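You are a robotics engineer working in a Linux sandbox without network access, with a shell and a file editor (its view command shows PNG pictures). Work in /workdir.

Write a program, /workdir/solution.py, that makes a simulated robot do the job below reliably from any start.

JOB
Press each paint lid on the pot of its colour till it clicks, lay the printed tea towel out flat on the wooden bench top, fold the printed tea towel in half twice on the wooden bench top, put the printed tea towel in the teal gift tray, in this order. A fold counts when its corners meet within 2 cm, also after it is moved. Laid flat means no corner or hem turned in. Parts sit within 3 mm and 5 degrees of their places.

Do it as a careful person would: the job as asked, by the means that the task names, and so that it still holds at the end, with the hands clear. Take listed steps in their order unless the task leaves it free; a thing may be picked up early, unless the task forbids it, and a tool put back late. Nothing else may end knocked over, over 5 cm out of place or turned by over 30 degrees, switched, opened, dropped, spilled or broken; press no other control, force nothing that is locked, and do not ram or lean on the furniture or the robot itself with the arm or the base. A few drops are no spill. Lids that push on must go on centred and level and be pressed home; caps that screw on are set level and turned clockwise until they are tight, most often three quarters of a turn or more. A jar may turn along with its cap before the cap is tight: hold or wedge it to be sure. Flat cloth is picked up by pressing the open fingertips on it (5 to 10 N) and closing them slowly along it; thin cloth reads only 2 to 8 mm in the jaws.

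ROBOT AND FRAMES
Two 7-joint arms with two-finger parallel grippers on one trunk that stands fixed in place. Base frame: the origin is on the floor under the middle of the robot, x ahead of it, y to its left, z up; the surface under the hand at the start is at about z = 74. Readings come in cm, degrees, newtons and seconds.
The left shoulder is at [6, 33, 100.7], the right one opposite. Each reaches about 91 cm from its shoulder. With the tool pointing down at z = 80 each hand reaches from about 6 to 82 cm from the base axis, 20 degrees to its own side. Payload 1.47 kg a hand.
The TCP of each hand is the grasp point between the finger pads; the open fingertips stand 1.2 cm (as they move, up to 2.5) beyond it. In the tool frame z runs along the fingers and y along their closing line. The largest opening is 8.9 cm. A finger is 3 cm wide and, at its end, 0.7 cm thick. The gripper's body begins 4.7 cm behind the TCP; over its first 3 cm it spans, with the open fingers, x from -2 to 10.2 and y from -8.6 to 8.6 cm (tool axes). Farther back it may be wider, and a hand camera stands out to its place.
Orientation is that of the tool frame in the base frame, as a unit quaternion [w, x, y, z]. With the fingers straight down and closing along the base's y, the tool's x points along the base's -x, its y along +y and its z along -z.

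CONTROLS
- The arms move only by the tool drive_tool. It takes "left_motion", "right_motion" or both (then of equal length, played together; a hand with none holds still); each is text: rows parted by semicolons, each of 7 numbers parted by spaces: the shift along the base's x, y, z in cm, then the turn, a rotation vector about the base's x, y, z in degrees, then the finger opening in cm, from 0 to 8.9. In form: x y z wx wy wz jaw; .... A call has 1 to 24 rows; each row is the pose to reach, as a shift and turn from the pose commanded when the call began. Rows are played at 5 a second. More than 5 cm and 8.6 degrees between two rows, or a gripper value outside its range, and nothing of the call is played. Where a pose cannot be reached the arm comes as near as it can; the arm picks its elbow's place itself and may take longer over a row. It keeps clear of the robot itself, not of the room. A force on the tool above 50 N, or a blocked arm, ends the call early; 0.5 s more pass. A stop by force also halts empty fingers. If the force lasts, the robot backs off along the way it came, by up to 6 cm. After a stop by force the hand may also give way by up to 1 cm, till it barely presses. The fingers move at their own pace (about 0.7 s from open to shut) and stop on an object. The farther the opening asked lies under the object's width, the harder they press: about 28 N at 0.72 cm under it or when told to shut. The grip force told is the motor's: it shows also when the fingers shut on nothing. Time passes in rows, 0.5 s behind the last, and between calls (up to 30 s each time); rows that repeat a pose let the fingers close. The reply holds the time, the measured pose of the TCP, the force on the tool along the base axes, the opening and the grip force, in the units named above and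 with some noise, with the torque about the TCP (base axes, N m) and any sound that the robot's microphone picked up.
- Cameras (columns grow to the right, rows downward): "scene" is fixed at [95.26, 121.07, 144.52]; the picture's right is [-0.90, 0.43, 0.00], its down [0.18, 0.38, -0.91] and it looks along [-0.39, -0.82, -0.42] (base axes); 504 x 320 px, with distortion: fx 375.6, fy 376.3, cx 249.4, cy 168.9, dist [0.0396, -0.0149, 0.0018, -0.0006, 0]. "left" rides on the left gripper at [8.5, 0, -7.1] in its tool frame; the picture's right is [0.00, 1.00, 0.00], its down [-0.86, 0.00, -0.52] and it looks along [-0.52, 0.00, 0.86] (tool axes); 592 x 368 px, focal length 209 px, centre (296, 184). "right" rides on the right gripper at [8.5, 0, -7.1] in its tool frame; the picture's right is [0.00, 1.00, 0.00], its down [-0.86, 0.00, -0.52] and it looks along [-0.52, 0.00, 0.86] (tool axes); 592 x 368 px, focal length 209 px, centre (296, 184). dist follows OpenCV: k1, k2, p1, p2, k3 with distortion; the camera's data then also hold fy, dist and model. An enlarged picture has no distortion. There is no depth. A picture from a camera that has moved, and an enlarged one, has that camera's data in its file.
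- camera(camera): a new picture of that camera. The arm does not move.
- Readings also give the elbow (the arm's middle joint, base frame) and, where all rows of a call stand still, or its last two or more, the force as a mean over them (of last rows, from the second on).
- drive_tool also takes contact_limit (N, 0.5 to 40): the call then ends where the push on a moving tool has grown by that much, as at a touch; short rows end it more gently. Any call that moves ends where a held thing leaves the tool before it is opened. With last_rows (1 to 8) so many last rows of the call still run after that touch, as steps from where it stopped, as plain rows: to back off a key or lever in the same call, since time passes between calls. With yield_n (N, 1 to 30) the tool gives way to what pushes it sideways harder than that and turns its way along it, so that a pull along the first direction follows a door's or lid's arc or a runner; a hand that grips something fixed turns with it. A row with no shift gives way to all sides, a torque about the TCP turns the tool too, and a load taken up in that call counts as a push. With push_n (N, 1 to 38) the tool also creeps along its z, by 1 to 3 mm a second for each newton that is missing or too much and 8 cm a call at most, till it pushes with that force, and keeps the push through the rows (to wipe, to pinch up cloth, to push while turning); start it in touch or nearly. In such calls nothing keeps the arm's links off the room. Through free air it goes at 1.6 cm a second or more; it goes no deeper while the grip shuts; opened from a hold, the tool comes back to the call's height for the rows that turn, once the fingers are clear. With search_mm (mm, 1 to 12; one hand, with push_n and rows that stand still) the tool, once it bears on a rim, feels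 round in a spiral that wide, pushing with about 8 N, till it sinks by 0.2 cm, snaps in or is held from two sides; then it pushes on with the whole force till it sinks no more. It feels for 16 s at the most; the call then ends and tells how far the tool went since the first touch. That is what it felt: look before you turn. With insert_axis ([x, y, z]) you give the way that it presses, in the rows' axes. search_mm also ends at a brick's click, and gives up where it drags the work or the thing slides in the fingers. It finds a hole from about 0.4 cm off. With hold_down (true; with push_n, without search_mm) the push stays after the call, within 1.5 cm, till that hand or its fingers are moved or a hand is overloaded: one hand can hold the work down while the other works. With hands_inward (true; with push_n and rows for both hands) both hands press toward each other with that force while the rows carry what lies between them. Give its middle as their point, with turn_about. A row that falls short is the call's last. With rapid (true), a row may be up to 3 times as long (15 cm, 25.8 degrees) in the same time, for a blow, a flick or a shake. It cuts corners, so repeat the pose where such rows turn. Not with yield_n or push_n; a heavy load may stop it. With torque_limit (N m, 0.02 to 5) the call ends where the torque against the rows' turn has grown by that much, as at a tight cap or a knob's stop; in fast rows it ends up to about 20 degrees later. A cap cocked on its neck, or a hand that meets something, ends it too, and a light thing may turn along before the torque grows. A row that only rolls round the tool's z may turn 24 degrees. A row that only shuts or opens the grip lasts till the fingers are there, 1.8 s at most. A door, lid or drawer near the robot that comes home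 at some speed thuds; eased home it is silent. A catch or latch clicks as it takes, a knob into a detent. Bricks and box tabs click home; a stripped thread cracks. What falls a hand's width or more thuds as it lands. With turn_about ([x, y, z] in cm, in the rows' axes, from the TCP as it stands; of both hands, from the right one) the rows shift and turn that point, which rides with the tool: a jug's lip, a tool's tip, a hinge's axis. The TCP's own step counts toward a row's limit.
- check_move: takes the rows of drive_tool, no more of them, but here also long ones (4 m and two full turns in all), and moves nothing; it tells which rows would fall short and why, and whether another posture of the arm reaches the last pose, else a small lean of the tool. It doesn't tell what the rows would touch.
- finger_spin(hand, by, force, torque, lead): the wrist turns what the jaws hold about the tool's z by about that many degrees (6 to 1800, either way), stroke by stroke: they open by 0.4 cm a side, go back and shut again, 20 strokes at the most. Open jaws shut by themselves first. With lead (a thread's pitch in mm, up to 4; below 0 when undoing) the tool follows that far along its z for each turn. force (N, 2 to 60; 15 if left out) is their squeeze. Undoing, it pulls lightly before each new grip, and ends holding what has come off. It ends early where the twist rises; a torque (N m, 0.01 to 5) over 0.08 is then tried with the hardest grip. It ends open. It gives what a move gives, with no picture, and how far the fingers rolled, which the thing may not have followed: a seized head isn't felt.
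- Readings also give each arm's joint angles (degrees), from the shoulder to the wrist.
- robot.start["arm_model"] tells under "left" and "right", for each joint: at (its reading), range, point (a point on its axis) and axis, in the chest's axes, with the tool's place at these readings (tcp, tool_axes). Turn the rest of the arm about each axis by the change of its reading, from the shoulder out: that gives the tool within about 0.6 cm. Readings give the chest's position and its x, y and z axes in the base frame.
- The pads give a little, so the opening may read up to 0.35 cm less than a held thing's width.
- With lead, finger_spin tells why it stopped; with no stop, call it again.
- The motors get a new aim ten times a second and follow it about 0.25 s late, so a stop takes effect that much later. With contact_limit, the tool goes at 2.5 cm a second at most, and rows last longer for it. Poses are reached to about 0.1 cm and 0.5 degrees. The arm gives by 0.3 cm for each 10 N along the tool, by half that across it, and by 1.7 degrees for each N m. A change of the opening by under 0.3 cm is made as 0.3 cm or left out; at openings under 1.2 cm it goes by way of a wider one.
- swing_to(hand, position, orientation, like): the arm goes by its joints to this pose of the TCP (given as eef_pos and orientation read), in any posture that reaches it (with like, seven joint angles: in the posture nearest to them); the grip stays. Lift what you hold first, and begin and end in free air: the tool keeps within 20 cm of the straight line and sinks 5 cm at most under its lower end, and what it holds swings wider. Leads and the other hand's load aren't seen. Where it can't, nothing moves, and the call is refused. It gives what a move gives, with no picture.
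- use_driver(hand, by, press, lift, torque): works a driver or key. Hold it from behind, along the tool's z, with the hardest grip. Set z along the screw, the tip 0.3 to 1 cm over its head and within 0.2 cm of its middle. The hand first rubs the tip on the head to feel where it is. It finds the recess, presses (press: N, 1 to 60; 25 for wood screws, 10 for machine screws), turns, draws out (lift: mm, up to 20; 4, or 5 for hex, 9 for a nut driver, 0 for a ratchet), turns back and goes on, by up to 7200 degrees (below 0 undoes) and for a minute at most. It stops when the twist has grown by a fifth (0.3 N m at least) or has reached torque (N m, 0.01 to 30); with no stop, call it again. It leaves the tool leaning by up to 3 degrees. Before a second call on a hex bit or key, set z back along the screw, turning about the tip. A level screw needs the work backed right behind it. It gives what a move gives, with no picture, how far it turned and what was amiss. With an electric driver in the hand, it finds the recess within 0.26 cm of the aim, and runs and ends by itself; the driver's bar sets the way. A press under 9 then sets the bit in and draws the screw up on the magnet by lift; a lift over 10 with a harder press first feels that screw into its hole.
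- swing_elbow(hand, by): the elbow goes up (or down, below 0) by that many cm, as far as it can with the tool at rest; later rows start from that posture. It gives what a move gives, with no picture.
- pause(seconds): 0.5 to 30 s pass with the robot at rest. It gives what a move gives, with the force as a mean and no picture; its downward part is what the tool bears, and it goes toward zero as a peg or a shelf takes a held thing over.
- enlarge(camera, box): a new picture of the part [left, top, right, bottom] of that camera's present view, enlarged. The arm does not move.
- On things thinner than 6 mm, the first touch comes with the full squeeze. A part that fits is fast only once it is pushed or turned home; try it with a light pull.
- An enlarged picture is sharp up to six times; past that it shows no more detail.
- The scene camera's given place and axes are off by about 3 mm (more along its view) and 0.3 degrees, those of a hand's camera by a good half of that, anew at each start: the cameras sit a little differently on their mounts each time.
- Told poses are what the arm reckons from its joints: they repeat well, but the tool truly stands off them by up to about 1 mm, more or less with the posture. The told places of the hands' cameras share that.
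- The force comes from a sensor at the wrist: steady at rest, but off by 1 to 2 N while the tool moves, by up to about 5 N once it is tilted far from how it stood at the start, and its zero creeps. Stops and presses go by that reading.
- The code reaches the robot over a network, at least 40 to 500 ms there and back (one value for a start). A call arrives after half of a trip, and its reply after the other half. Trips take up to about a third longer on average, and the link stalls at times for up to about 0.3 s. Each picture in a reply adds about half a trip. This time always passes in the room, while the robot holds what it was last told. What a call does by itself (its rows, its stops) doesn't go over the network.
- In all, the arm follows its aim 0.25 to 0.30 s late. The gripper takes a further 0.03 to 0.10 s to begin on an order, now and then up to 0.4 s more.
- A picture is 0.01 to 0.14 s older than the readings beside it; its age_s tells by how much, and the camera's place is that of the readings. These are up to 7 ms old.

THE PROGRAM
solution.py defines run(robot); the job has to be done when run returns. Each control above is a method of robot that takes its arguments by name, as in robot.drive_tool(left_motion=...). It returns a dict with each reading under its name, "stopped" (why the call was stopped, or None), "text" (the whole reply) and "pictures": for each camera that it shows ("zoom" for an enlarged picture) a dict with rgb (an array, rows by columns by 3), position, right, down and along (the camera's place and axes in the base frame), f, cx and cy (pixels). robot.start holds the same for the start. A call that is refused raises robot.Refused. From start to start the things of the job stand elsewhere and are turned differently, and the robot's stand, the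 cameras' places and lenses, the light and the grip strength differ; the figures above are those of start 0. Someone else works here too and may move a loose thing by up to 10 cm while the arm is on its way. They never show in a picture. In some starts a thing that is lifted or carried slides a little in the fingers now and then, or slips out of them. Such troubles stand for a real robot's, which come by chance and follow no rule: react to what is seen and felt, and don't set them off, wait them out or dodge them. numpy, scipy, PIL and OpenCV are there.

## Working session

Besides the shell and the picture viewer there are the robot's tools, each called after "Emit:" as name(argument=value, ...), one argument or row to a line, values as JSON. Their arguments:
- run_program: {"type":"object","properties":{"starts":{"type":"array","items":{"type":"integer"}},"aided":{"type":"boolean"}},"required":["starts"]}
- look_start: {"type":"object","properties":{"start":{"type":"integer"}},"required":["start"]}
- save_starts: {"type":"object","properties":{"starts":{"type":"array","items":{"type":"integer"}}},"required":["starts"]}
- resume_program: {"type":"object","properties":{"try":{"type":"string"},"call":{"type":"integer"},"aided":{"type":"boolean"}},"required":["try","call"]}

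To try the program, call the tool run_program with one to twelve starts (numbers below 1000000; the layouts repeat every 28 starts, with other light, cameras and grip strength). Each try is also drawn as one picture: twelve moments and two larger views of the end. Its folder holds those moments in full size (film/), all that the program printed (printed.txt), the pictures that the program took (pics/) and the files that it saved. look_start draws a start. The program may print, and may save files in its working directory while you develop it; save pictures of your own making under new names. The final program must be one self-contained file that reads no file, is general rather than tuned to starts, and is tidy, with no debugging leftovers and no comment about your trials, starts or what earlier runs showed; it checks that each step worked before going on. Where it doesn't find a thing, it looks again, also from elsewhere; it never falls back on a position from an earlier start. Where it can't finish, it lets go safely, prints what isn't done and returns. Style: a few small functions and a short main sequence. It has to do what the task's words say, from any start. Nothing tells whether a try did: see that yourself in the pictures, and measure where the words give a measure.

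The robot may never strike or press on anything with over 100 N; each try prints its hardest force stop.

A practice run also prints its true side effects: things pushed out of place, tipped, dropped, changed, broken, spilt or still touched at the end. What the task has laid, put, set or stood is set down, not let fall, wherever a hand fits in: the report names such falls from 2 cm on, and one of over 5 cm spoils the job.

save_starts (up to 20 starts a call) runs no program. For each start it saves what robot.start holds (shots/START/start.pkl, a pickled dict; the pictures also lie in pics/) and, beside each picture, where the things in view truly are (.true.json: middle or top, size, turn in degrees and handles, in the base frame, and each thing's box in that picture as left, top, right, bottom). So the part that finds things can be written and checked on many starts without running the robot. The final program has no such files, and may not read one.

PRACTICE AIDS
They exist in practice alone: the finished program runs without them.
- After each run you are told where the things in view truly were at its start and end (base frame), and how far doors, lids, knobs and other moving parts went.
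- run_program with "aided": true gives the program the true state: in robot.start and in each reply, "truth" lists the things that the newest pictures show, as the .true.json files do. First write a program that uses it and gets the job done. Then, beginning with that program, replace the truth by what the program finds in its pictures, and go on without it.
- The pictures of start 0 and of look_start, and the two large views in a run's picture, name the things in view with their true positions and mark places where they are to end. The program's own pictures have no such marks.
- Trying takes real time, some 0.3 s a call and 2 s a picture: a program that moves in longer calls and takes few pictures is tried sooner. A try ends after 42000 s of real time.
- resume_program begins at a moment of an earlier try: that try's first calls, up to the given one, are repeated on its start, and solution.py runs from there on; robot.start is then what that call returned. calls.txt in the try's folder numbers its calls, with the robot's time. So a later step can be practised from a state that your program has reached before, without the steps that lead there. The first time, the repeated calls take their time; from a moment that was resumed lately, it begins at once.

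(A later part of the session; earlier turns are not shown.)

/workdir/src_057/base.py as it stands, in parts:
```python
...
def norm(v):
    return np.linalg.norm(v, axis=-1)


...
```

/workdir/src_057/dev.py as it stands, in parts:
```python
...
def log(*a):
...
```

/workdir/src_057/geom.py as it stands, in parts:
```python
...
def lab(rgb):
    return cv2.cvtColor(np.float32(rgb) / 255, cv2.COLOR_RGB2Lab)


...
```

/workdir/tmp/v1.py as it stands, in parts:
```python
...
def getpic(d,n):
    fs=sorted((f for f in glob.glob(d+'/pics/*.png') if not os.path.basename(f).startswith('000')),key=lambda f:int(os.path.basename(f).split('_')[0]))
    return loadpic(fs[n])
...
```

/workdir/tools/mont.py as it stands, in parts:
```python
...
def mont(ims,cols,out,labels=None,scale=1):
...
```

```bash
cd /workdir; cat > tmp/h1.py <<'E'
import re,glob,sys,numpy as np,ast,pickle
sys.path.insert(0,'tmp'); from g10 import C
np.set_printoptions(precision=1,suppress=True,linewidth=220,sign=' ',floatmode='fixed')
def load(r='058'):
    S=[]
    for d in sorted(glob.glob(f'/workdir/runs/{r}_start*')):
        L=open(d+'/log.txt').read().split('\n'); order=None; cur=None
        for i,l in enumerate(L):
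            if l.startswith('VIEW_flat'):
                c=C(l); near=np.argsort(c[:,0]); T=near[:2]; B=near[2:]
                T=T[np.argsort(c[T,1])]; B=B[np.argsort(c[B,1])]; order=[B[0],T[0],T[1],B[1]]
            if l.startswith('JUDGE '): J=C(l)[order]
            if l.startswith('ENDS 4'): B4=C(l)[order]
            if l.startswith('HUNG'): cur=dict(name=d[-3:],d=d,J=J,H=C(l)[order],w=l.split()[1:3],land=[],order=order); S.append(cur)
            if l.startswith('AXES'): v=[np.array(ast.literal_eval(s)) for s in re.findall(r'\[[^]]*\]',l)]; cur['mid'],cur['far']=v
            if l.startswith('LAND'):
                p=np.array(ast.literal_eval(re.search(r'\[[^]]*\]',l)[0])); c=C(l)[order]; far=cur['far']; ac=np.array([-far[1],far[0]])
                q=np.c_[(c[:,:2]-cur['mid'])@far,(c[:,:2]-cur['mid'])@ac,c[:,2]]
                cur['land'].append((l.split()[1],float(l.split()[2]),q,p,int(re.search(r'PIC (\d+)',L[i-1])[1])))
            if l.startswith('INTRAY') and cur and 'T' not in cur:
                c=C(l)[order]; far=cur['far']; ac=np.array([-far[1],far[0]]); cur['T']=np.c_[(c[:,:2]-cur['mid'])@far,(c[:,:2]-cur['mid'])@ac,c[:,2]]; cur['Tpic']=int(re.search(r'PIC (\d+)',L[i-1])[1])
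    return S
gap=lambda q:np.linalg.norm(q[:,None,:2]-q[:,:2],axis=-1).max()
if __name__=='__main__':
  for s in load():
    if abs(s['H']-s['H'].mean(0)).max()>6: continue
    J=s['J']; print('==',s['name'],s['w'],'bench sel',-(J[:,1]-J[:,1].mean()),'hem',J[:,0]-J[:,0].mean(),'hang',22-s['H'][:,2],'dx',s['H'][:,0]-s['H'][:,0].mean())
    row={}
    for k,g,q,p,n in s['land']:
        if 'h' in k: continue
        row.setdefault(k,[]).append((g,q))
    for k in row:
        print('  ',k.ljust(2),' '.join('%s %.1f|'%(q[:,0],gap(q)) for g,q in row[k][::2]),'hem',row[k][-1][1][:,1]-row[k][-1][1][:,1].mean())
    if 'T' in s: print('   T ',s['T'][:,0],s['T'][:,2],'%.1f'%gap(s['T']),'last',s['land'][-1][1],s['land'][-1][2][:,0])
E
python tmp/h1.py; for s in 675 679; do grep -B3 "^SETBACK a hand fell" runs/058_start$s/log.txt | cut -c1-520; done
```

```text
== 672 ['0.4', '0.36'] bench sel [-0.2  0.2  0.4 -0.4] hem [ 0.8 -0.9 -0.3  0.5] hang [ 15.9  14.9  13.3  12.7] dx [-0.6 -0.5  0.1  0.8]
   C  [ 3.9  4.4  4.2  5.2] 3.4| [ 1.8  2.4  2.0  3.0] 3.3| [-0.4  0.3 -0.2  0.8] 3.3| hem [-0.3 -1.7  0.4  1.6]
   D  [ 7.7  8.0  7.8  8.0] 3.7| [ 5.6  6.0  5.7  5.9] 3.5| [ 3.7  4.1  3.8  4.0] 3.6| hem [-0.5 -1.9  0.6  1.7]
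   B  [ 6.8  7.2  6.8  6.6] 3.5| [ 4.8  5.2  4.7  4.4] 3.5| [ 2.7  3.2  2.6  2.3] 3.4| hem [-0.5 -1.7  0.5  1.6]
   A  [ 6.1  7.1  6.9  6.8] 3.4| [ 4.1  5.1  4.8  4.8] 3.1| [ 2.1  3.1  2.7  2.8] 3.2| hem [-0.4 -1.6  0.5  1.6]
   E  [ 5.2  5.7  5.0  5.3] 3.2| [ 3.8  4.2  3.5  3.9] 3.2| [ 1.8  2.2  1.5  1.9] 3.2| hem [-0.5 -1.6  0.5  1.6]
   C2 [ 4.1  4.7  5.8  6.0] 3.0| [ 2.4  3.1  4.3  4.4] 2.9| hem [-0.7 -0.8  0.2  1.4]
   T  [ 0.7  1.3  2.5  2.7] [ 0.5  0.5  0.5  1.2] 3.0 last -7.0 [ 1.3  1.9  3.1  3.3]
== 674 ['0.4', '0.47'] bench sel [-0.4  0.1  0.5 -0.0] hem [ 1.1  0.2  0.4 -1.9] hang [ 16.2  15.9  16.1  14.1] dx [-0.6 -0.5  0.1  1.1]
   E  [ 5.7  6.0  6.8  7.1] 2.6| [ 3.6  3.9  4.6  4.9] 2.5| [ 1.7  2.0  2.6  3.0] 2.5| hem [ 0.7  0.4  0.4 -1.5]
   B  [ 7.4  7.7  7.6  6.2] 2.0| [ 6.7  6.9  6.6  5.2] 2.0| [ 5.0  5.1  4.8  3.4] 2.1| hem [ 0.5  0.0  0.2 -0.8]
   C  [ 4.7  5.1  5.7  5.6] 1.9| [ 3.7  4.1  4.7  4.3] 1.8| [ 1.9  2.3  2.8  2.4] 1.7| hem [ 0.7  0.3  0.1 -1.0]
   A  [ 8.7  8.9  9.2  8.2] 1.9| [ 6.9  6.9  7.4  6.4] 1.8| [ 4.9  5.0  5.4  4.5] 1.8| hem [ 0.7  0.3 -0.1 -1.0]
   D  [  8.9   9.1  10.1   8.7] 2.0| [ 7.0  7.2  8.2  6.8] 2.1| [ 5.1  5.2  6.2  4.8] 2.1| hem [ 0.9  0.5 -0.3 -1.2]
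   E2 [ 6.0  6.2  6.9  5.9] 2.2| [ 4.1  4.2  4.9  4.0] 2.2| hem [ 0.9  0.6 -0.1 -1.3]
== 681 ['0.32', '0.32'] bench sel [-0.5  0.7  0.9 -1.1] hem [ 0.3 -0.4  0.3 -0.1] hang [ 17.2  17.0  16.5  13.7] dx [-0.9 -0.1  0.9  0.0]
   E  [  7.4   7.4  10.3   9.1] 2.9| [ 7.0  7.3  8.7  7.5] 1.7| [ 7.0  7.3  8.0  5.8] 2.4| hem [-0.2 -0.8  0.1  1.1]
   A  [ 7.4  8.5  9.9  7.8] 2.5| [ 5.4  6.4  7.8  5.8] 2.5| [ 3.1  4.1  5.5  3.5] 2.5| hem [-0.3 -0.6  0.2  0.8]
   B  [ 6.8  7.7  8.7  6.4] 2.4| [ 5.0  6.0  7.0  4.7] 2.4| [ 2.8  3.8  4.8  2.4] 2.5| hem [-0.7 -0.5  0.3  1.0]
   C  [ 4.5  5.6  6.2  5.7] 1.8| [ 2.5  3.6  4.0  3.3] 1.7| [ 0.1  1.0  1.4  0.6] 1.7| hem [-0.7 -0.4  0.2  0.9]
   D  [ 8.1  8.9  9.3  6.9] 2.5| [ 6.1  6.9  7.3  4.9] 2.5| [ 4.0  4.8  5.2  2.8] 2.5| hem [-0.5 -0.6  0.3  0.9]
   E2 [ 6.0  6.5  6.8  6.1] 1.5| hem [-0.5 -0.5  0.0  0.9]
   T  [ 5.9  6.5  6.8  6.1] [ 0.6  0.8  1.2  1.0] 1.5 last -4.0 [ 6.0  6.5  6.8  6.1]
== 681 ['0.36', '0.4'] bench sel [-0.6  0.3  0.5 -0.1] hem [ 0.8  0.6 -0.4 -1.1] hang [ 16.1  16.1  15.8  13.8] dx [-0.6  0.3  0.3 -0.1]
   E  [ 5.3  6.7  7.7  6.3] 2.7| [ 3.8  5.2  6.0  4.5] 2.5| [ 1.7  3.1  3.9  2.4] 2.4| hem [ 0.5  0.8 -0.5 -0.7]
   D  [ 8.0  8.7  9.8  8.9] 1.9| [ 5.9  6.5  7.8  6.8] 2.0| [ 3.7  4.3  5.6  4.6] 1.9| hem [ 0.1  0.8 -0.3 -0.5]
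   A  [ 7.8  8.1  8.4  7.0] 1.5| [ 5.9  6.2  6.3  4.4] 2.0| [ 3.8  4.0  4.2  2.3] 1.9| hem [-0.2  0.6 -0.2 -0.2]
   C  [ 4.2  5.7  7.7  6.8] 3.5| [ 4.2  5.1  6.9  5.9] 2.7| [ 3.2  3.7  5.6  4.4] 2.4| hem [ 0.2  0.0 -0.2 -0.1]
   B  [ 6.7  7.0  7.3  6.0] 1.7| [ 4.7  4.9  5.3  4.0] 1.6| [ 2.8  3.0  3.4  2.1] 1.7| hem [ 0.1  1.0 -0.7 -0.4]
   E2 [ 6.3  7.1  8.3  7.3] 2.3| [ 4.4  5.1  6.5  5.4] 2.4| hem [ 0.0  1.3 -0.7 -0.7]
   T  [ 3.0  3.8  5.2  4.1] [ 0.6  2.0  1.3  1.5] 2.4 last -7.0 [ 3.4  4.1  5.5  4.4]
== 682 ['0.4', '0.96'] bench sel [ 0.0  0.4  0.1 -0.6] hem [ 1.2  1.4 -2.8  0.3] hang [ 15.7  15.0  15.0  13.1] dx [-0.9  0.7 -1.0  1.3]
   E  [ 5.7  7.6  7.8  8.9] 4.9| [ 4.4  5.5  6.0  6.9] 5.1| [ 2.4  3.1  4.2  4.7] 4.6| hem [ 0.9  1.7 -2.8  0.3]
   D  [ 8.2  7.8  8.6  8.1] 5.2| [ 6.5  6.1  6.9  6.3] 5.2| [ 4.4  4.0  4.8  4.2] 5.3| hem [ 0.7  2.4 -2.8 -0.2]
   C  [ 3.7  7.8  7.4  8.8] 5.4| [ 3.7  5.9  5.9  6.8] 5.6| [ 2.2  3.9  4.5  5.0] 6.0| hem [ 0.6  2.8 -3.2 -0.2]
   B  [ 3.8  7.7  7.6  9.0] 5.2| [ 2.1  5.7  6.8  7.0] 5.6| [ 0.3  3.6  4.6  4.9] 5.3| hem [-0.3  2.5 -2.7  0.4]
   A  [ 5.8  8.4  9.0  8.4] 4.9| [ 4.4  6.8  7.5  6.7] 5.0| [ 2.9  4.6  5.6  4.6] 5.1| hem [-0.5  2.8 -2.2 -0.1]
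== 690 ['0.36', '1.19'] bench sel [ 0.1  1.4 -0.1 -1.4] hem [ 0.5 -0.3 -0.5  0.2] hang [ 14.8  17.5  14.6  13.4] dx [ 0.5 -1.0 -0.8  1.3]
   E  [ 3.4  5.1  7.4  6.9] 4.7| [ 2.3  4.4  7.4  7.4] 6.3| [ 0.2  2.3  5.5  5.3] 6.6| hem [ 2.4 -1.1 -1.4  0.0]
   D  [ 6.4  8.3  8.0  7.3] 3.2| [ 5.5  9.1  7.5  7.1] 4.8| [ 3.3  7.0  5.4  5.1] 4.8| hem [ 1.8 -1.2 -1.0  0.4]
   C  [ 2.7  3.5  6.0  6.1] 4.1| [ 1.7  2.5  5.1  5.2] 4.3| [-0.4  0.4  3.0  3.1] 4.3| hem [ 1.5 -0.8 -1.0  0.3]
   B  [ 4.9  5.8  7.3  6.6] 3.7| [ 3.2  6.0  5.7  5.1] 3.8| [ 1.4  4.8  4.0  3.6] 4.0| hem [ 1.6 -0.4 -1.3  0.1]
   A  [ 6.1  8.8  8.4  8.0] 3.3| [ 4.6  7.4  7.3  7.0] 3.7| [ 2.7  5.5  5.4  5.1] 3.8| hem [ 1.3 -0.1 -1.3  0.1]
   E2 [ 3.9  5.1  7.3  7.1] 4.2| hem [ 1.5 -0.7 -1.0  0.2]
   T  [ 3.4  4.6  7.1  7.1] [ 1.2  0.5  0.5  1.6] 4.5 last -5.0 [ 3.3  4.7  7.0  6.9]
== 692 ['0.45', '0.45'] bench sel [-0.5  0.7  0.3 -0.7] hem [ 0.4 -0.5  0.4 -0.3] hang [ 16.4  16.7  16.3  14.2] dx [-1.3 -0.2  0.4  1.2]
   A  [ 8.4  9.3  9.6  7.9] 1.7| [ 6.9  7.6  8.0  6.3] 1.7| [ 4.9  5.7  6.1  4.4] 1.7| hem [ 0.2 -0.7  0.1  0.3]
   B  [ 6.8  8.0  8.1  6.3] 1.9| [ 5.4  6.4  6.7  5.0] 1.8| [ 3.7  4.8  5.0  3.3] 1.8| hem [ 0.2 -0.4 -0.2  0.5]
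   D  [  8.7   9.7  10.0   8.8] 1.4| [ 7.0  8.0  8.4  7.2] 1.5| [ 4.9  5.9  6.3  5.1] 1.5| hem [ 0.3 -0.1 -0.3  0.1]
   E  [ 6.0  8.5  9.0  8.5] 3.2| [ 4.0  7.2  8.4  7.2] 4.5| [ 2.1  5.3  6.5  5.3] 4.5| hem [ 0.8 -0.5 -0.5  0.2]
   C  [ 4.8  5.8  6.7  9.8] 5.1| [ 3.8  5.6  6.6  7.9] 4.2| [ 2.1  5.5  6.4  5.7] 4.3| hem [ 0.4 -0.4 -0.5  0.4]
   A2 [ 6.8  8.7  9.7  8.2] 3.0| [ 4.7  6.6  7.6  6.1] 3.0| hem [ 0.3 -0.2 -0.4  0.3]
   T  [ 2.1  4.5  5.7  4.2] [ 0.5  0.5  0.6  2.1] 3.6 last -7.0 [ 3.9  5.8  6.8  5.3]
== 695 ['0.48', '0.36'] bench sel [-0.7 -0.4  0.3  0.9] hem [ 0.1  0.6 -1.0  0.3] hang [ 14.9  14.9  14.8  14.9] dx [-1.5  0.2  0.2  1.1]
   D  [  6.4   7.2   8.0  10.2] 3.8| [ 4.8  5.4  6.2  8.1] 3.3| [ 2.7  3.3  4.1  6.1] 3.5| hem [-0.7  0.3  0.2  0.2]
   B  [ 3.5  4.4  4.7  5.8] 2.4| [ 1.4  2.1  2.9  3.5] 2.3| [-0.6  0.1  0.9  1.5] 2.3| hem [-0.6  0.4  0.0  0.2]
   E  [ 4.4  4.7  4.9  6.8] 2.6| [ 2.4  2.5  2.8  4.8] 2.6| [ 0.4  0.5  0.8  2.8] 2.6| hem [-0.8  0.3  0.1  0.3]
   C  [ 3.1  3.4  3.6  5.2] 2.2| [ 1.3  1.5  1.9  3.3] 2.1| [-0.8 -0.6 -0.2  1.3] 2.2| hem [-0.5  0.4  0.1  0.1]
   A  [ 5.7  6.4  6.7  7.5] 1.9| [ 4.8  5.3  5.7  6.2] 1.6| [ 2.7  3.2  3.6  4.1] 1.6| hem [-0.5  0.3  0.1  0.1]
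   D2 [ 6.4  6.7  7.4  7.9] 1.6| [ 4.7  4.9  5.4  6.0] 1.4| hem [-0.5  0.4 -0.0  0.1]
   T  [ 3.2  3.3  3.8  4.5] [ 0.5  0.7  0.5  1.5] 1.4 last -7.0 [ 3.7  3.9  4.3  5.0]
== 697 ['0.37', '0.43'] bench sel [-0.8  0.2  0.8 -0.2] hem [ 0.6  0.1  0.4 -1.2] hang [ 15.6  15.7  15.6  13.4] dx [-0.8  0.0  0.2  0.5]
   E  [ 5.7  7.4  7.6  8.7] 3.5| [ 4.3  6.8  7.8  7.6] 3.8| [ 2.3  4.8  6.7  5.5] 4.6| hem [-1.0  0.3  0.2  0.5]
   A  [ 5.8  9.2  9.6  8.5] 3.8| [ 3.8  7.4  8.7  6.7] 4.9| [ 1.8  5.4  6.7  4.7] 4.9| hem [-0.0 -0.1 -0.3  0.5]
   D  [  7.8   9.4  10.0   8.4] 2.2| [ 6.0  7.5  8.2  6.6] 2.2| [ 3.9  5.4  6.1  4.5] 2.2| hem [-0.3 -0.2 -0.0  0.5]
   C  [ 4.4  5.0  5.8  8.0] 4.5| [ 3.9  5.0  5.9  6.0] 3.7| [ 2.5  5.2  6.0  4.5] 4.1| hem [-1.4 -0.5  0.6  1.4]
   B  [ 5.8  5.7  7.2  9.4] 3.9| [ 4.1  4.4  7.2  7.2] 3.3| [ 2.1  4.4  7.1  5.3] 5.0| hem [ 0.3 -0.8 -0.3  0.8]
   E2 [ 5.8  5.5  7.2  8.7] 3.4| [ 4.1  5.3  7.9  7.0] 3.8| hem [-0.1 -0.3 -0.3  0.6]
   T  [ 3.9  5.4  8.1  6.7] [ 1.2  0.5  0.5  2.3] 4.2 last -6.0 [ 4.1  5.3  7.9  7.0]
#530 [4762] t=993.2  l n=5 [53.01, -1.64, 79.51, 189.52, -0.72, 0.4] F[-3.7, -1.2, -0.2] w0.51 j7=63 | r n=5 [35.04, -5.28, 79.85, 189.64, -0.21, -0.25] F[3.2, 1.3, -0.4] w0.32 j7=68 |   
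HELD True 0.51 0.32 [53.01, -1.64, 79.51] [35.04, -5.28, 79.85] TW (58.2 -14.6 0.5) (56.7 -14.5 0.1) (57.4 -13.2 0.4) (57.0 -14.2 0.9) xy 1.6 xyz 1.6 open 0.21 top 7.8
#531 [4790] t=997.2  l n=17 [46.97, 28.97, 96.07, 256.76, -0.25, -0.05] F[-1.9, -6.8, -0.4] w0.48 j7=77 | r n=17 [42.34, 10.93, 96.14, 255.71, 0.15, 0.55] F[1.8, 6.7, -0.4] w0.32 j7=5 |   ['right hand out of reach, approached as far as the arm can: row 15 (row 15: joint 1 at its end (1 is at the shoulder); short by 0.7 cm and 1.0 degrees)']
SETBACK a hand fell short ['fold_and_pack', 'put_in_tray', 'hang_over_tray', 'carry'] TW (48.9 30.9 6.1) (47.6 29.7 6.0) (48.1 30.4 6.6) (49.5 30.3 7.1) xy 2.0 xyz 2.3 open 0.06 top 24.0
#453 [3409] t=780.8  l n=5 [52.63, -13.76, 79.6, 196.68, -0.42, 0.52] F[-0.7, -0.2, -0.2] w0.36 j7=80 | r n=5 [34.68, -19.62, 79.97, 196.33, -0.16, -0.49] F[0.4, -0.6, -1.0] w0.36 j7=127 |   
HELD True 0.36 0.36 [52.63, -13.76, 79.6] [34.68, -19.62, 79.97] TW (56.5 -26.3 0.9) (57.3 -27.0 0.3) (57.1 -26.2 0.4) (57.1 -23.6 1.4) xy 3.4 xyz 3.6 open 0.2 top 8.7
#454 [3446] t=784.9  l n=17 [51.92, 16.93, 96.08, 264.89, -0.18, -0.32] F[-1.6, -10.6, -0.1] w0.36 j7=105 | r n=17 [49.35, -2.44, 96.0, 261.81, -0.2, 0.58] F[1.3, 9.8, -1.4] w0.36 j7=119 |   ['right hand out of reach, approached as far as the arm can: row 16 (row 16: joint 6 at its end (1 is at the shoulder); short by 2.3 cm and 3.0 degrees)']
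SETBACK a hand fell short ['fold_and_pack', 'put_in_tray', 'hang_over_tray', 'carry'] TW (52.7 16.8 6.1) (52.7 18.0 6.0) (52.0 16.6 6.0) (54.8 17.9 9.5) xy 3.1 xyz 4.7 open 0.06 top 24.8
```

```bash
cd /workdir; cat > tmp/h2.py <<'E'
import sys; sys.path.insert(0,'tmp')
from h1 import *
V={}
for s in load():
    if abs(s['H']-s['H'].mean(0)).max()>6: continue
    print('==',s['name'],s['w'])
    n=0
    for k,g,q,p,_ in s['land']:
        if 'h' in k: hang=(p[2]-74)-q[:,2]; dx=q[:,0]-g; n+=1
        elif g==-4:
            print('  ',n,k.ljust(2),'hang',hang,'dx',dx,'landed',q[:,0]-g,'lost',hang-(q[:,0]-g),'z',q[:,2])
            if s['name'] not in('690','682'): V.setdefault(k[0],[]).append((q[:,0]-g,hang,n))
np.set_printoptions(precision=2)
for k in sorted(V):
    a=np.array([v[0] for v in V[k]]); h=np.array([v[1] for v in V[k]]); l=h-a; r=a-a.mean(1,keepdims=True)
    print(k,len(a),'landed',a.mean(0),'rel',r.mean(0),r.std(0),'lost',l.mean(0),(l-l.mean(1,keepdims=True)).std(0),'range',np.sort(np.ptp(a,axis=1)).round(1))
E
python tmp/h2.py; cat > tmp/h3.py <<'E'
import sys; sys.path.insert(0,'tmp')
from h1 import *
from v1 import getpic,mont,cv2
ims=[];lab=[]
for s in load():
    if s['name'] in('692','697','681') and len(ims)<9:
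        for k,g,q,p,n in s['land']:
            if (k,g) in (('D',-4),('A',-6)): ims.append(getpic(s['d'],n)['rgb'][:,:,::-1]); lab.append(s['name']+k+str(g))
        ims.append(getpic(s['d'],s['Tpic'])['rgb'][:,:,::-1]); lab.append(s['name']+'T')
mont(ims[:9],3,'/workdir/tmp/a.png',lab,0.9)
E
rm -f tmp/a.png; python tmp/h3.py
```

```text
== 672 ['0.4', '0.36']
   1 C  hang [ 16.0  15.1  13.5  13.0] dx [ 0.3  0.5  0.9  1.8] landed [ 7.9  8.4  8.2  9.2] lost [ 8.1  6.6  5.3  3.8] z [ 0.5  0.6  0.6  1.1]
   2 D  hang [ 15.6  15.0  13.3  12.5] dx [ 0.1  0.3  0.8  1.6] landed [ 11.7  12.0  11.8  12.0] lost [ 3.9  2.9  1.5  0.5] z [ 0.5  0.7  0.5  1.2]
   3 B  hang [ 15.5  15.1  13.4  12.8] dx [-2.1 -0.7 -0.3  0.5] landed [ 10.8  11.2  10.8  10.6] lost [ 4.7  3.8  2.6  2.2] z [ 0.5  0.9  0.6  1.3]
   4 A  hang [ 15.3  15.0  13.4  12.6] dx [ 0.5  0.6  1.2  1.7] landed [ 10.1  11.1  10.9  10.8] lost [ 5.2  3.8  2.5  1.8] z [ 0.5  0.6  0.5  1.3]
   5 E  hang [ 15.4  15.0  13.4  12.7] dx [-1.0 -0.1  0.5  1.1] landed [ 9.2  9.7  9.0  9.3] lost [ 6.3  5.3  4.4  3.4] z [ 0.5  0.8  0.5  1.2]
   6 C2 hang [ 15.5  12.6  13.2  12.4] dx [-0.0  0.8  1.9  2.4] landed [  8.1   8.7   9.8  10.0] lost [ 7.5  4.0  3.5  2.4] z [ 0.5  0.6  0.6  1.3]
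== 674 ['0.4', '0.47']
   1 E  hang [ 16.4  16.1  16.3  14.3] dx [ 0.9  0.9  1.6  2.6] landed [  9.7  10.0  10.8  11.1] lost [ 6.6  6.0  5.4  3.2] z [ 0.7  0.7  1.7  2.4]
   2 B  hang [ 16.1  16.3  16.3  14.3] dx [ 0.1  0.0  0.5  1.4] landed [ 11.4  11.7  11.6  10.2] lost [ 4.6  4.6  4.7  4.1] z [ 1.5  1.4  1.7  2.1]
   3 C  hang [ 15.9  16.1  16.2  13.8] dx [ 0.9  0.9  1.3  2.6] landed [ 8.7  9.1  9.7  9.6] lost [ 7.2  7.0  6.6  4.3] z [ 0.8  0.7  1.4  2.5]
   4 A  hang [ 15.9  16.1  16.1  13.6] dx [ 1.1  1.2  1.3  3.2] landed [ 12.7  12.9  13.2  12.2] lost [ 3.2  3.3  3.0  1.5] z [ 0.8  1.0  1.6  2.8]
   5 D  hang [ 16.0  16.2  16.3  13.9] dx [ 0.9  0.9  1.1  2.5] landed [ 12.9  13.1  14.1  12.7] lost [ 3.0  3.0  2.2  1.2] z [ 0.8  0.9  1.4  3.0]
   6 E2 hang [ 16.0  16.2  16.3  13.7] dx [ 0.8  0.8  1.1  2.6] landed [ 10.0  10.2  10.9   9.9] lost [ 6.0  6.0  5.5  3.8] z [ 0.9  1.0  1.5  3.0]
== 681 ['0.32', '0.32']
   1 E  hang [ 17.3  17.0  16.5  13.7] dx [ 0.7  1.7  3.1  2.3] landed [ 11.4  11.4  14.3  13.1] lost [ 5.9  5.6  2.2  0.6] z [ 0.7  0.5  1.1  2.0]
   2 A  hang [ 17.2  16.6  16.5  13.8] dx [-2.5  0.1  1.2  0.8] landed [ 11.4  12.5  13.9  11.8] lost [ 5.8  4.1  2.6  2.0] z [ 0.5  0.5  1.3  0.9]
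   3 B  hang [ 16.9  16.2  16.0  13.4] dx [ 0.4  1.7  2.7  1.9] landed [ 10.8  11.7  12.7  10.4] lost [ 6.1  4.5  3.3  3.0] z [ 0.5  0.6  1.3  1.0]
   4 C  hang [ 17.2  16.4  16.2  13.4] dx [-1.1  1.2  2.1  1.4] landed [  8.5   9.6  10.2   9.7] lost [ 8.7  6.8  6.0  3.7] z [ 0.6  0.7  1.2  1.0]
   5 D  hang [ 17.1  16.6  16.2  13.3] dx [ 0.2  0.4  0.9  1.5] landed [ 12.1  12.9  13.3  10.9] lost [ 5.0  3.7  2.9  2.4] z [ 0.6  0.8  1.2  0.8]
   6 E2 hang [ 17.1  16.6  16.1  13.3] dx [-0.2  1.0  1.9  1.0] landed [ 10.0  10.5  10.8  10.1] lost [ 7.1  6.1  5.3  3.2] z [ 0.6  0.8  1.2  1.0]
== 681 ['0.36', '0.4']
   1 E  hang [ 16.1  16.0  15.8  13.8] dx [ 0.9  1.8  1.8  1.3] landed [  9.3  10.7  11.7  10.3] lost [ 6.8  5.3  4.1  3.5] z [ 0.6  1.6  1.1  1.3]
   2 D  hang [ 16.1  15.3  15.2  13.6] dx [-0.1  0.8  0.8  1.4] landed [ 12.0  12.7  13.8  12.9] lost [ 4.1  2.6  1.4  0.7] z [ 0.5  1.4  0.8  1.2]
   3 A  hang [ 16.2  15.7  15.4  13.6] dx [-0.1  1.0  1.0  0.9] landed [ 11.8  12.1  12.4  11.0] lost [ 4.4  3.6  3.0  2.6] z [ 0.9  1.8  1.4  1.5]
   4 C  hang [ 16.1  16.0  15.7  13.5] dx [-1.2  0.0  0.6  1.5] landed [  8.2   9.7  11.7  10.8] lost [ 7.9  6.3  4.0  2.7] z [ 0.6  1.5  1.2  2.2]
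   5 B  hang [ 16.2  15.8  15.6  13.5] dx [ 0.4  1.8  2.8  2.1] landed [ 10.7  11.0  11.3  10.0] lost [ 5.5  4.8  4.3  3.5] z [ 0.9  2.1  1.4  1.5]
   6 E2 hang [ 16.0  15.3  15.4  13.3] dx [ 1.1  2.2  3.6  2.7] landed [ 10.3  11.1  12.3  11.3] lost [ 5.7  4.2  3.1  2.0] z [ 0.6  1.7  1.1  1.4]
== 682 ['0.4', '0.96']
   1 E  hang [ 15.6  14.8  15.0  13.0] dx [ 0.4  2.0  0.1  2.3] landed [  9.7  11.6  11.8  12.9] lost [ 5.9  3.2  3.2  0.1] z [ 0.5  1.7  1.1  2.4]
   2 D  hang [ 15.7  14.4  14.7  13.1] dx [-0.9  0.9 -0.3  2.1] landed [ 12.2  11.8  12.6  12.1] lost [ 3.5  2.6  2.1  1.0] z [ 1.0  2.1  0.8  3.2]
   3 C  hang [ 15.7  14.1  14.6  13.0] dx [-1.6  0.5  0.2  2.5] landed [  7.7  11.8  11.4  12.8] lost [ 8.0  2.3  3.2  0.2] z [ 0.5  1.1  0.8  3.2]
   4 B  hang [ 14.6  14.2  14.5  13.2] dx [-3.7 -0.7 -1.2  1.0] landed [  7.8  11.7  11.6  13.0] lost [ 6.8  2.5  2.9  0.2] z [ 0.5  0.7  0.9  2.9]
   5 A  hang [ 14.2  13.6  14.3  13.0] dx [-2.4  0.4  0.0  2.3] landed [  9.8  12.4  13.0  12.4] lost [ 4.4  1.2  1.3  0.6] z [ 0.5  1.6  0.9  3.2]
== 690 ['0.36', '1.19']
   1 E  hang [ 14.9  17.5  14.7  13.5] dx [ 1.1 -0.7  0.1  1.9] landed [  7.4   9.1  11.4  10.9] lost [ 7.4  8.4  3.3  2.5] z [ 1.1  0.5  0.5  1.4]
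   2 D  hang [ 15.0  16.4  14.8  13.5] dx [ 0.7 -1.1  0.1  1.6] landed [ 10.4  12.3  12.0  11.3] lost [ 4.5  4.1  2.7  2.2] z [ 1.0  0.5  1.8  2.8]
   3 C  hang [ 14.8  15.5  14.3  13.5] dx [-0.8 -1.5 -0.4  1.1] landed [  6.7   7.5  10.0  10.1] lost [ 8.1  8.0  4.3  3.4] z [ 1.0  0.5  0.5  1.7]
   4 B  hang [ 14.8  15.2  14.5  13.5] dx [ 0.1 -0.3  1.2  2.3] landed [  8.9   9.8  11.3  10.6] lost [ 5.9  5.4  3.2  2.9] z [ 1.2  0.5  1.8  2.8]
   5 A  hang [ 14.9  15.7  14.6  13.7] dx [ 0.1 -0.7  0.4  1.5] landed [ 10.1  12.8  12.4  12.0] lost [ 4.8  2.9  2.2  1.7] z [ 1.1  0.5  1.0  2.4]
   6 E2 hang [ 14.8  15.4  14.6  13.6] dx [-0.2  0.0  1.0  2.2] landed [  7.9   9.1  11.3  11.1] lost [ 6.9  6.4  3.3  2.5] z [ 0.8  0.5  0.5  1.6]
== 692 ['0.45', '0.45']
   1 A  hang [ 16.5  16.8  16.4  14.3] dx [-0.4  0.9  1.5  2.2] landed [ 12.4  13.3  13.6  11.9] lost [ 4.0  3.5  2.7  2.3] z [ 0.5  0.7  0.8  2.1]
   2 B  hang [ 16.5  16.7  16.4  14.3] dx [-1.8 -0.3  0.1  1.5] landed [ 10.8  12.0  12.1  10.3] lost [ 5.7  4.7  4.3  4.0] z [ 0.6  0.8  1.0  2.2]
   3 D  hang [ 16.5  16.6  16.4  14.2] dx [-0.3  1.0  1.2  2.5] landed [ 12.7  13.7  14.0  12.8] lost [ 3.8  2.9  2.4  1.3] z [ 0.6  0.9  0.9  2.5]
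   4 E  hang [ 16.4  16.6  16.3  14.1] dx [-1.1  0.4  0.8  2.1] landed [ 10.0  12.5  13.0  12.5] lost [ 6.4  4.2  3.4  1.6] z [ 0.7  0.5  0.5  3.3]
   5 C  hang [ 16.4  16.6  16.3  14.0] dx [ 0.1  1.3  1.4  2.9] landed [  8.8   9.8  10.7  13.8] lost [ 7.7  6.9  5.7  0.2] z [ 0.6  0.6  0.5  2.7]
   6 A2 hang [ 16.2  16.7  16.4  14.3] dx [ 0.3  0.7  0.9  2.2] landed [ 10.8  12.7  13.7  12.2] lost [ 5.4  4.0  2.7  2.1] z [ 0.6  0.5  0.6  2.2]
== 695 ['0.48', '0.36']
   1 D  hang [ 14.8  14.9  14.8  14.4] dx [-1.9 -0.6 -0.5  0.5] landed [ 10.4  11.2  12.0  14.2] lost [ 4.4  3.8  2.9  0.3] z [ 0.5  0.6  0.5  1.1]
   2 B  hang [ 14.9  14.6  14.6  14.6] dx [-1.1  0.8  0.8  1.7] landed [ 7.5  8.4  8.7  9.8] lost [ 7.4  6.2  5.9  4.8] z [ 0.5  0.6  0.5  1.6]
   3 E  hang [ 15.0  14.7  14.7  14.7] dx [-1.1  0.1  0.1  1.1] landed [  8.4   8.7   8.9  10.8] lost [ 6.5  6.0  5.7  3.8] z [ 0.5  0.6  0.5  1.2]
   4 C  hang [ 14.9  14.7  14.6  14.6] dx [-1.3  0.5  0.4  1.4] landed [ 7.1  7.4  7.6  9.2] lost [ 7.8  7.3  7.0  5.4] z [ 0.5  0.7  0.5  1.5]
   5 A  hang [ 14.9  14.7  14.5  14.5] dx [-1.1 -0.4 -0.3  0.6] landed [  9.7  10.4  10.7  11.5] lost [ 5.2  4.4  3.8  3.0] z [ 0.5  0.7  0.5  1.5]
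   6 D2 hang [ 15.0  14.7  14.6  14.6] dx [-1.2 -0.4 -0.5  0.4] landed [ 10.4  10.7  11.4  11.9] lost [ 4.5  4.0  3.1  2.6] z [ 0.5  0.7  0.5  1.5]
== 697 ['0.37', '0.43']
   1 E  hang [ 15.8  15.7  15.7  13.5] dx [ 0.0  0.9  1.2  1.4] landed [  9.7  11.4  11.6  12.7] lost [ 6.1  4.3  4.1  0.7] z [ 2.6  0.5  0.5  3.1]
   2 A  hang [ 15.5  15.8  15.5  13.1] dx [ 0.2  0.7  0.9  1.5] landed [  9.8  13.2  13.6  12.5] lost [ 5.7  2.6  1.9  0.6] z [ 0.9  0.5  0.8  1.8]
   3 D  hang [ 15.5  15.9  15.4  12.9] dx [ 0.3  0.6  0.9  2.0] landed [ 11.8  13.4  14.0  12.4] lost [ 3.7  2.5  1.3  0.4] z [ 0.5  1.0  1.4  1.4]
   4 C  hang [ 15.4  15.9  15.4  12.8] dx [ 0.6  1.0  1.3  1.9] landed [  8.4   9.0   9.8  12.0] lost [ 7.0  6.9  5.6  0.9] z [ 1.4  0.5  0.5  2.6]
   5 B  hang [ 15.4  15.8  15.5  12.9] dx [-0.9 -0.6 -0.1  1.3] landed [  9.8   9.7  11.2  13.4] lost [ 5.6  6.1  4.3 -0.6] z [ 0.7  0.5  0.5  1.4]
   6 E2 hang [ 15.2  15.7  15.3  12.8] dx [-0.9 -1.2  0.7  2.3] landed [  9.8   9.5  11.2  12.7] lost [ 5.3  6.2  4.0  0.1] z [ 1.5  0.5  0.5  2.3]
A 8 landed [ 11.10  12.27  12.76  11.75] rel [-0.87  0.30  0.79 -0.22] [ 0.78  0.31  0.51  0.59] lost [ 4.86  3.65  2.76  1.97] [ 0.78  0.20  0.39  0.41] range [ 1.00  1.10  1.40  1.70  1.80  2.50  2.90  3.80]
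B 7 landed [ 10.27  10.81  11.20  10.67] rel [-0.47  0.08  0.46 -0.07] [ 0.50  0.63  0.43  1.24] lost [ 5.65  4.96  4.19  3.01] [ 0.54  0.72  0.44  1.24] range [ 0.60  1.30  1.50  1.80  2.20  2.30  3.70]
C 8 landed [  8.20   8.96   9.70  10.54] rel [-1.15 -0.39  0.35  1.19] [ 0.53  0.36  0.58  0.93] lost [ 7.74  6.48  5.45  2.91] [ 0.75  0.67  0.63  1.13] range [ 0.90  1.30  1.70  1.90  2.10  3.50  3.60  5.10]
D 8 landed [ 11.76  12.46  13.04  12.48] rel [-0.68  0.02  0.60  0.05] [ 0.44  0.44  0.43  1.02] lost [ 4.06  3.19  2.23  1.19] [ 0.40  0.22  0.28  0.47] range [ 0.40  1.20  1.40  1.50  1.80  2.20  2.40  3.70]
E 11 landed [  9.80  10.52  11.32  11.26] rel [-0.92 -0.20  0.59  0.53] [ 0.55  0.56  0.59  0.75] lost [ 6.26  5.38  4.30  2.37] [ 0.55  0.64  0.50  0.74] range [ 0.80  0.80  1.00  1.30  2.00  2.40  2.40  2.90  2.90  3.10  3.10]
```

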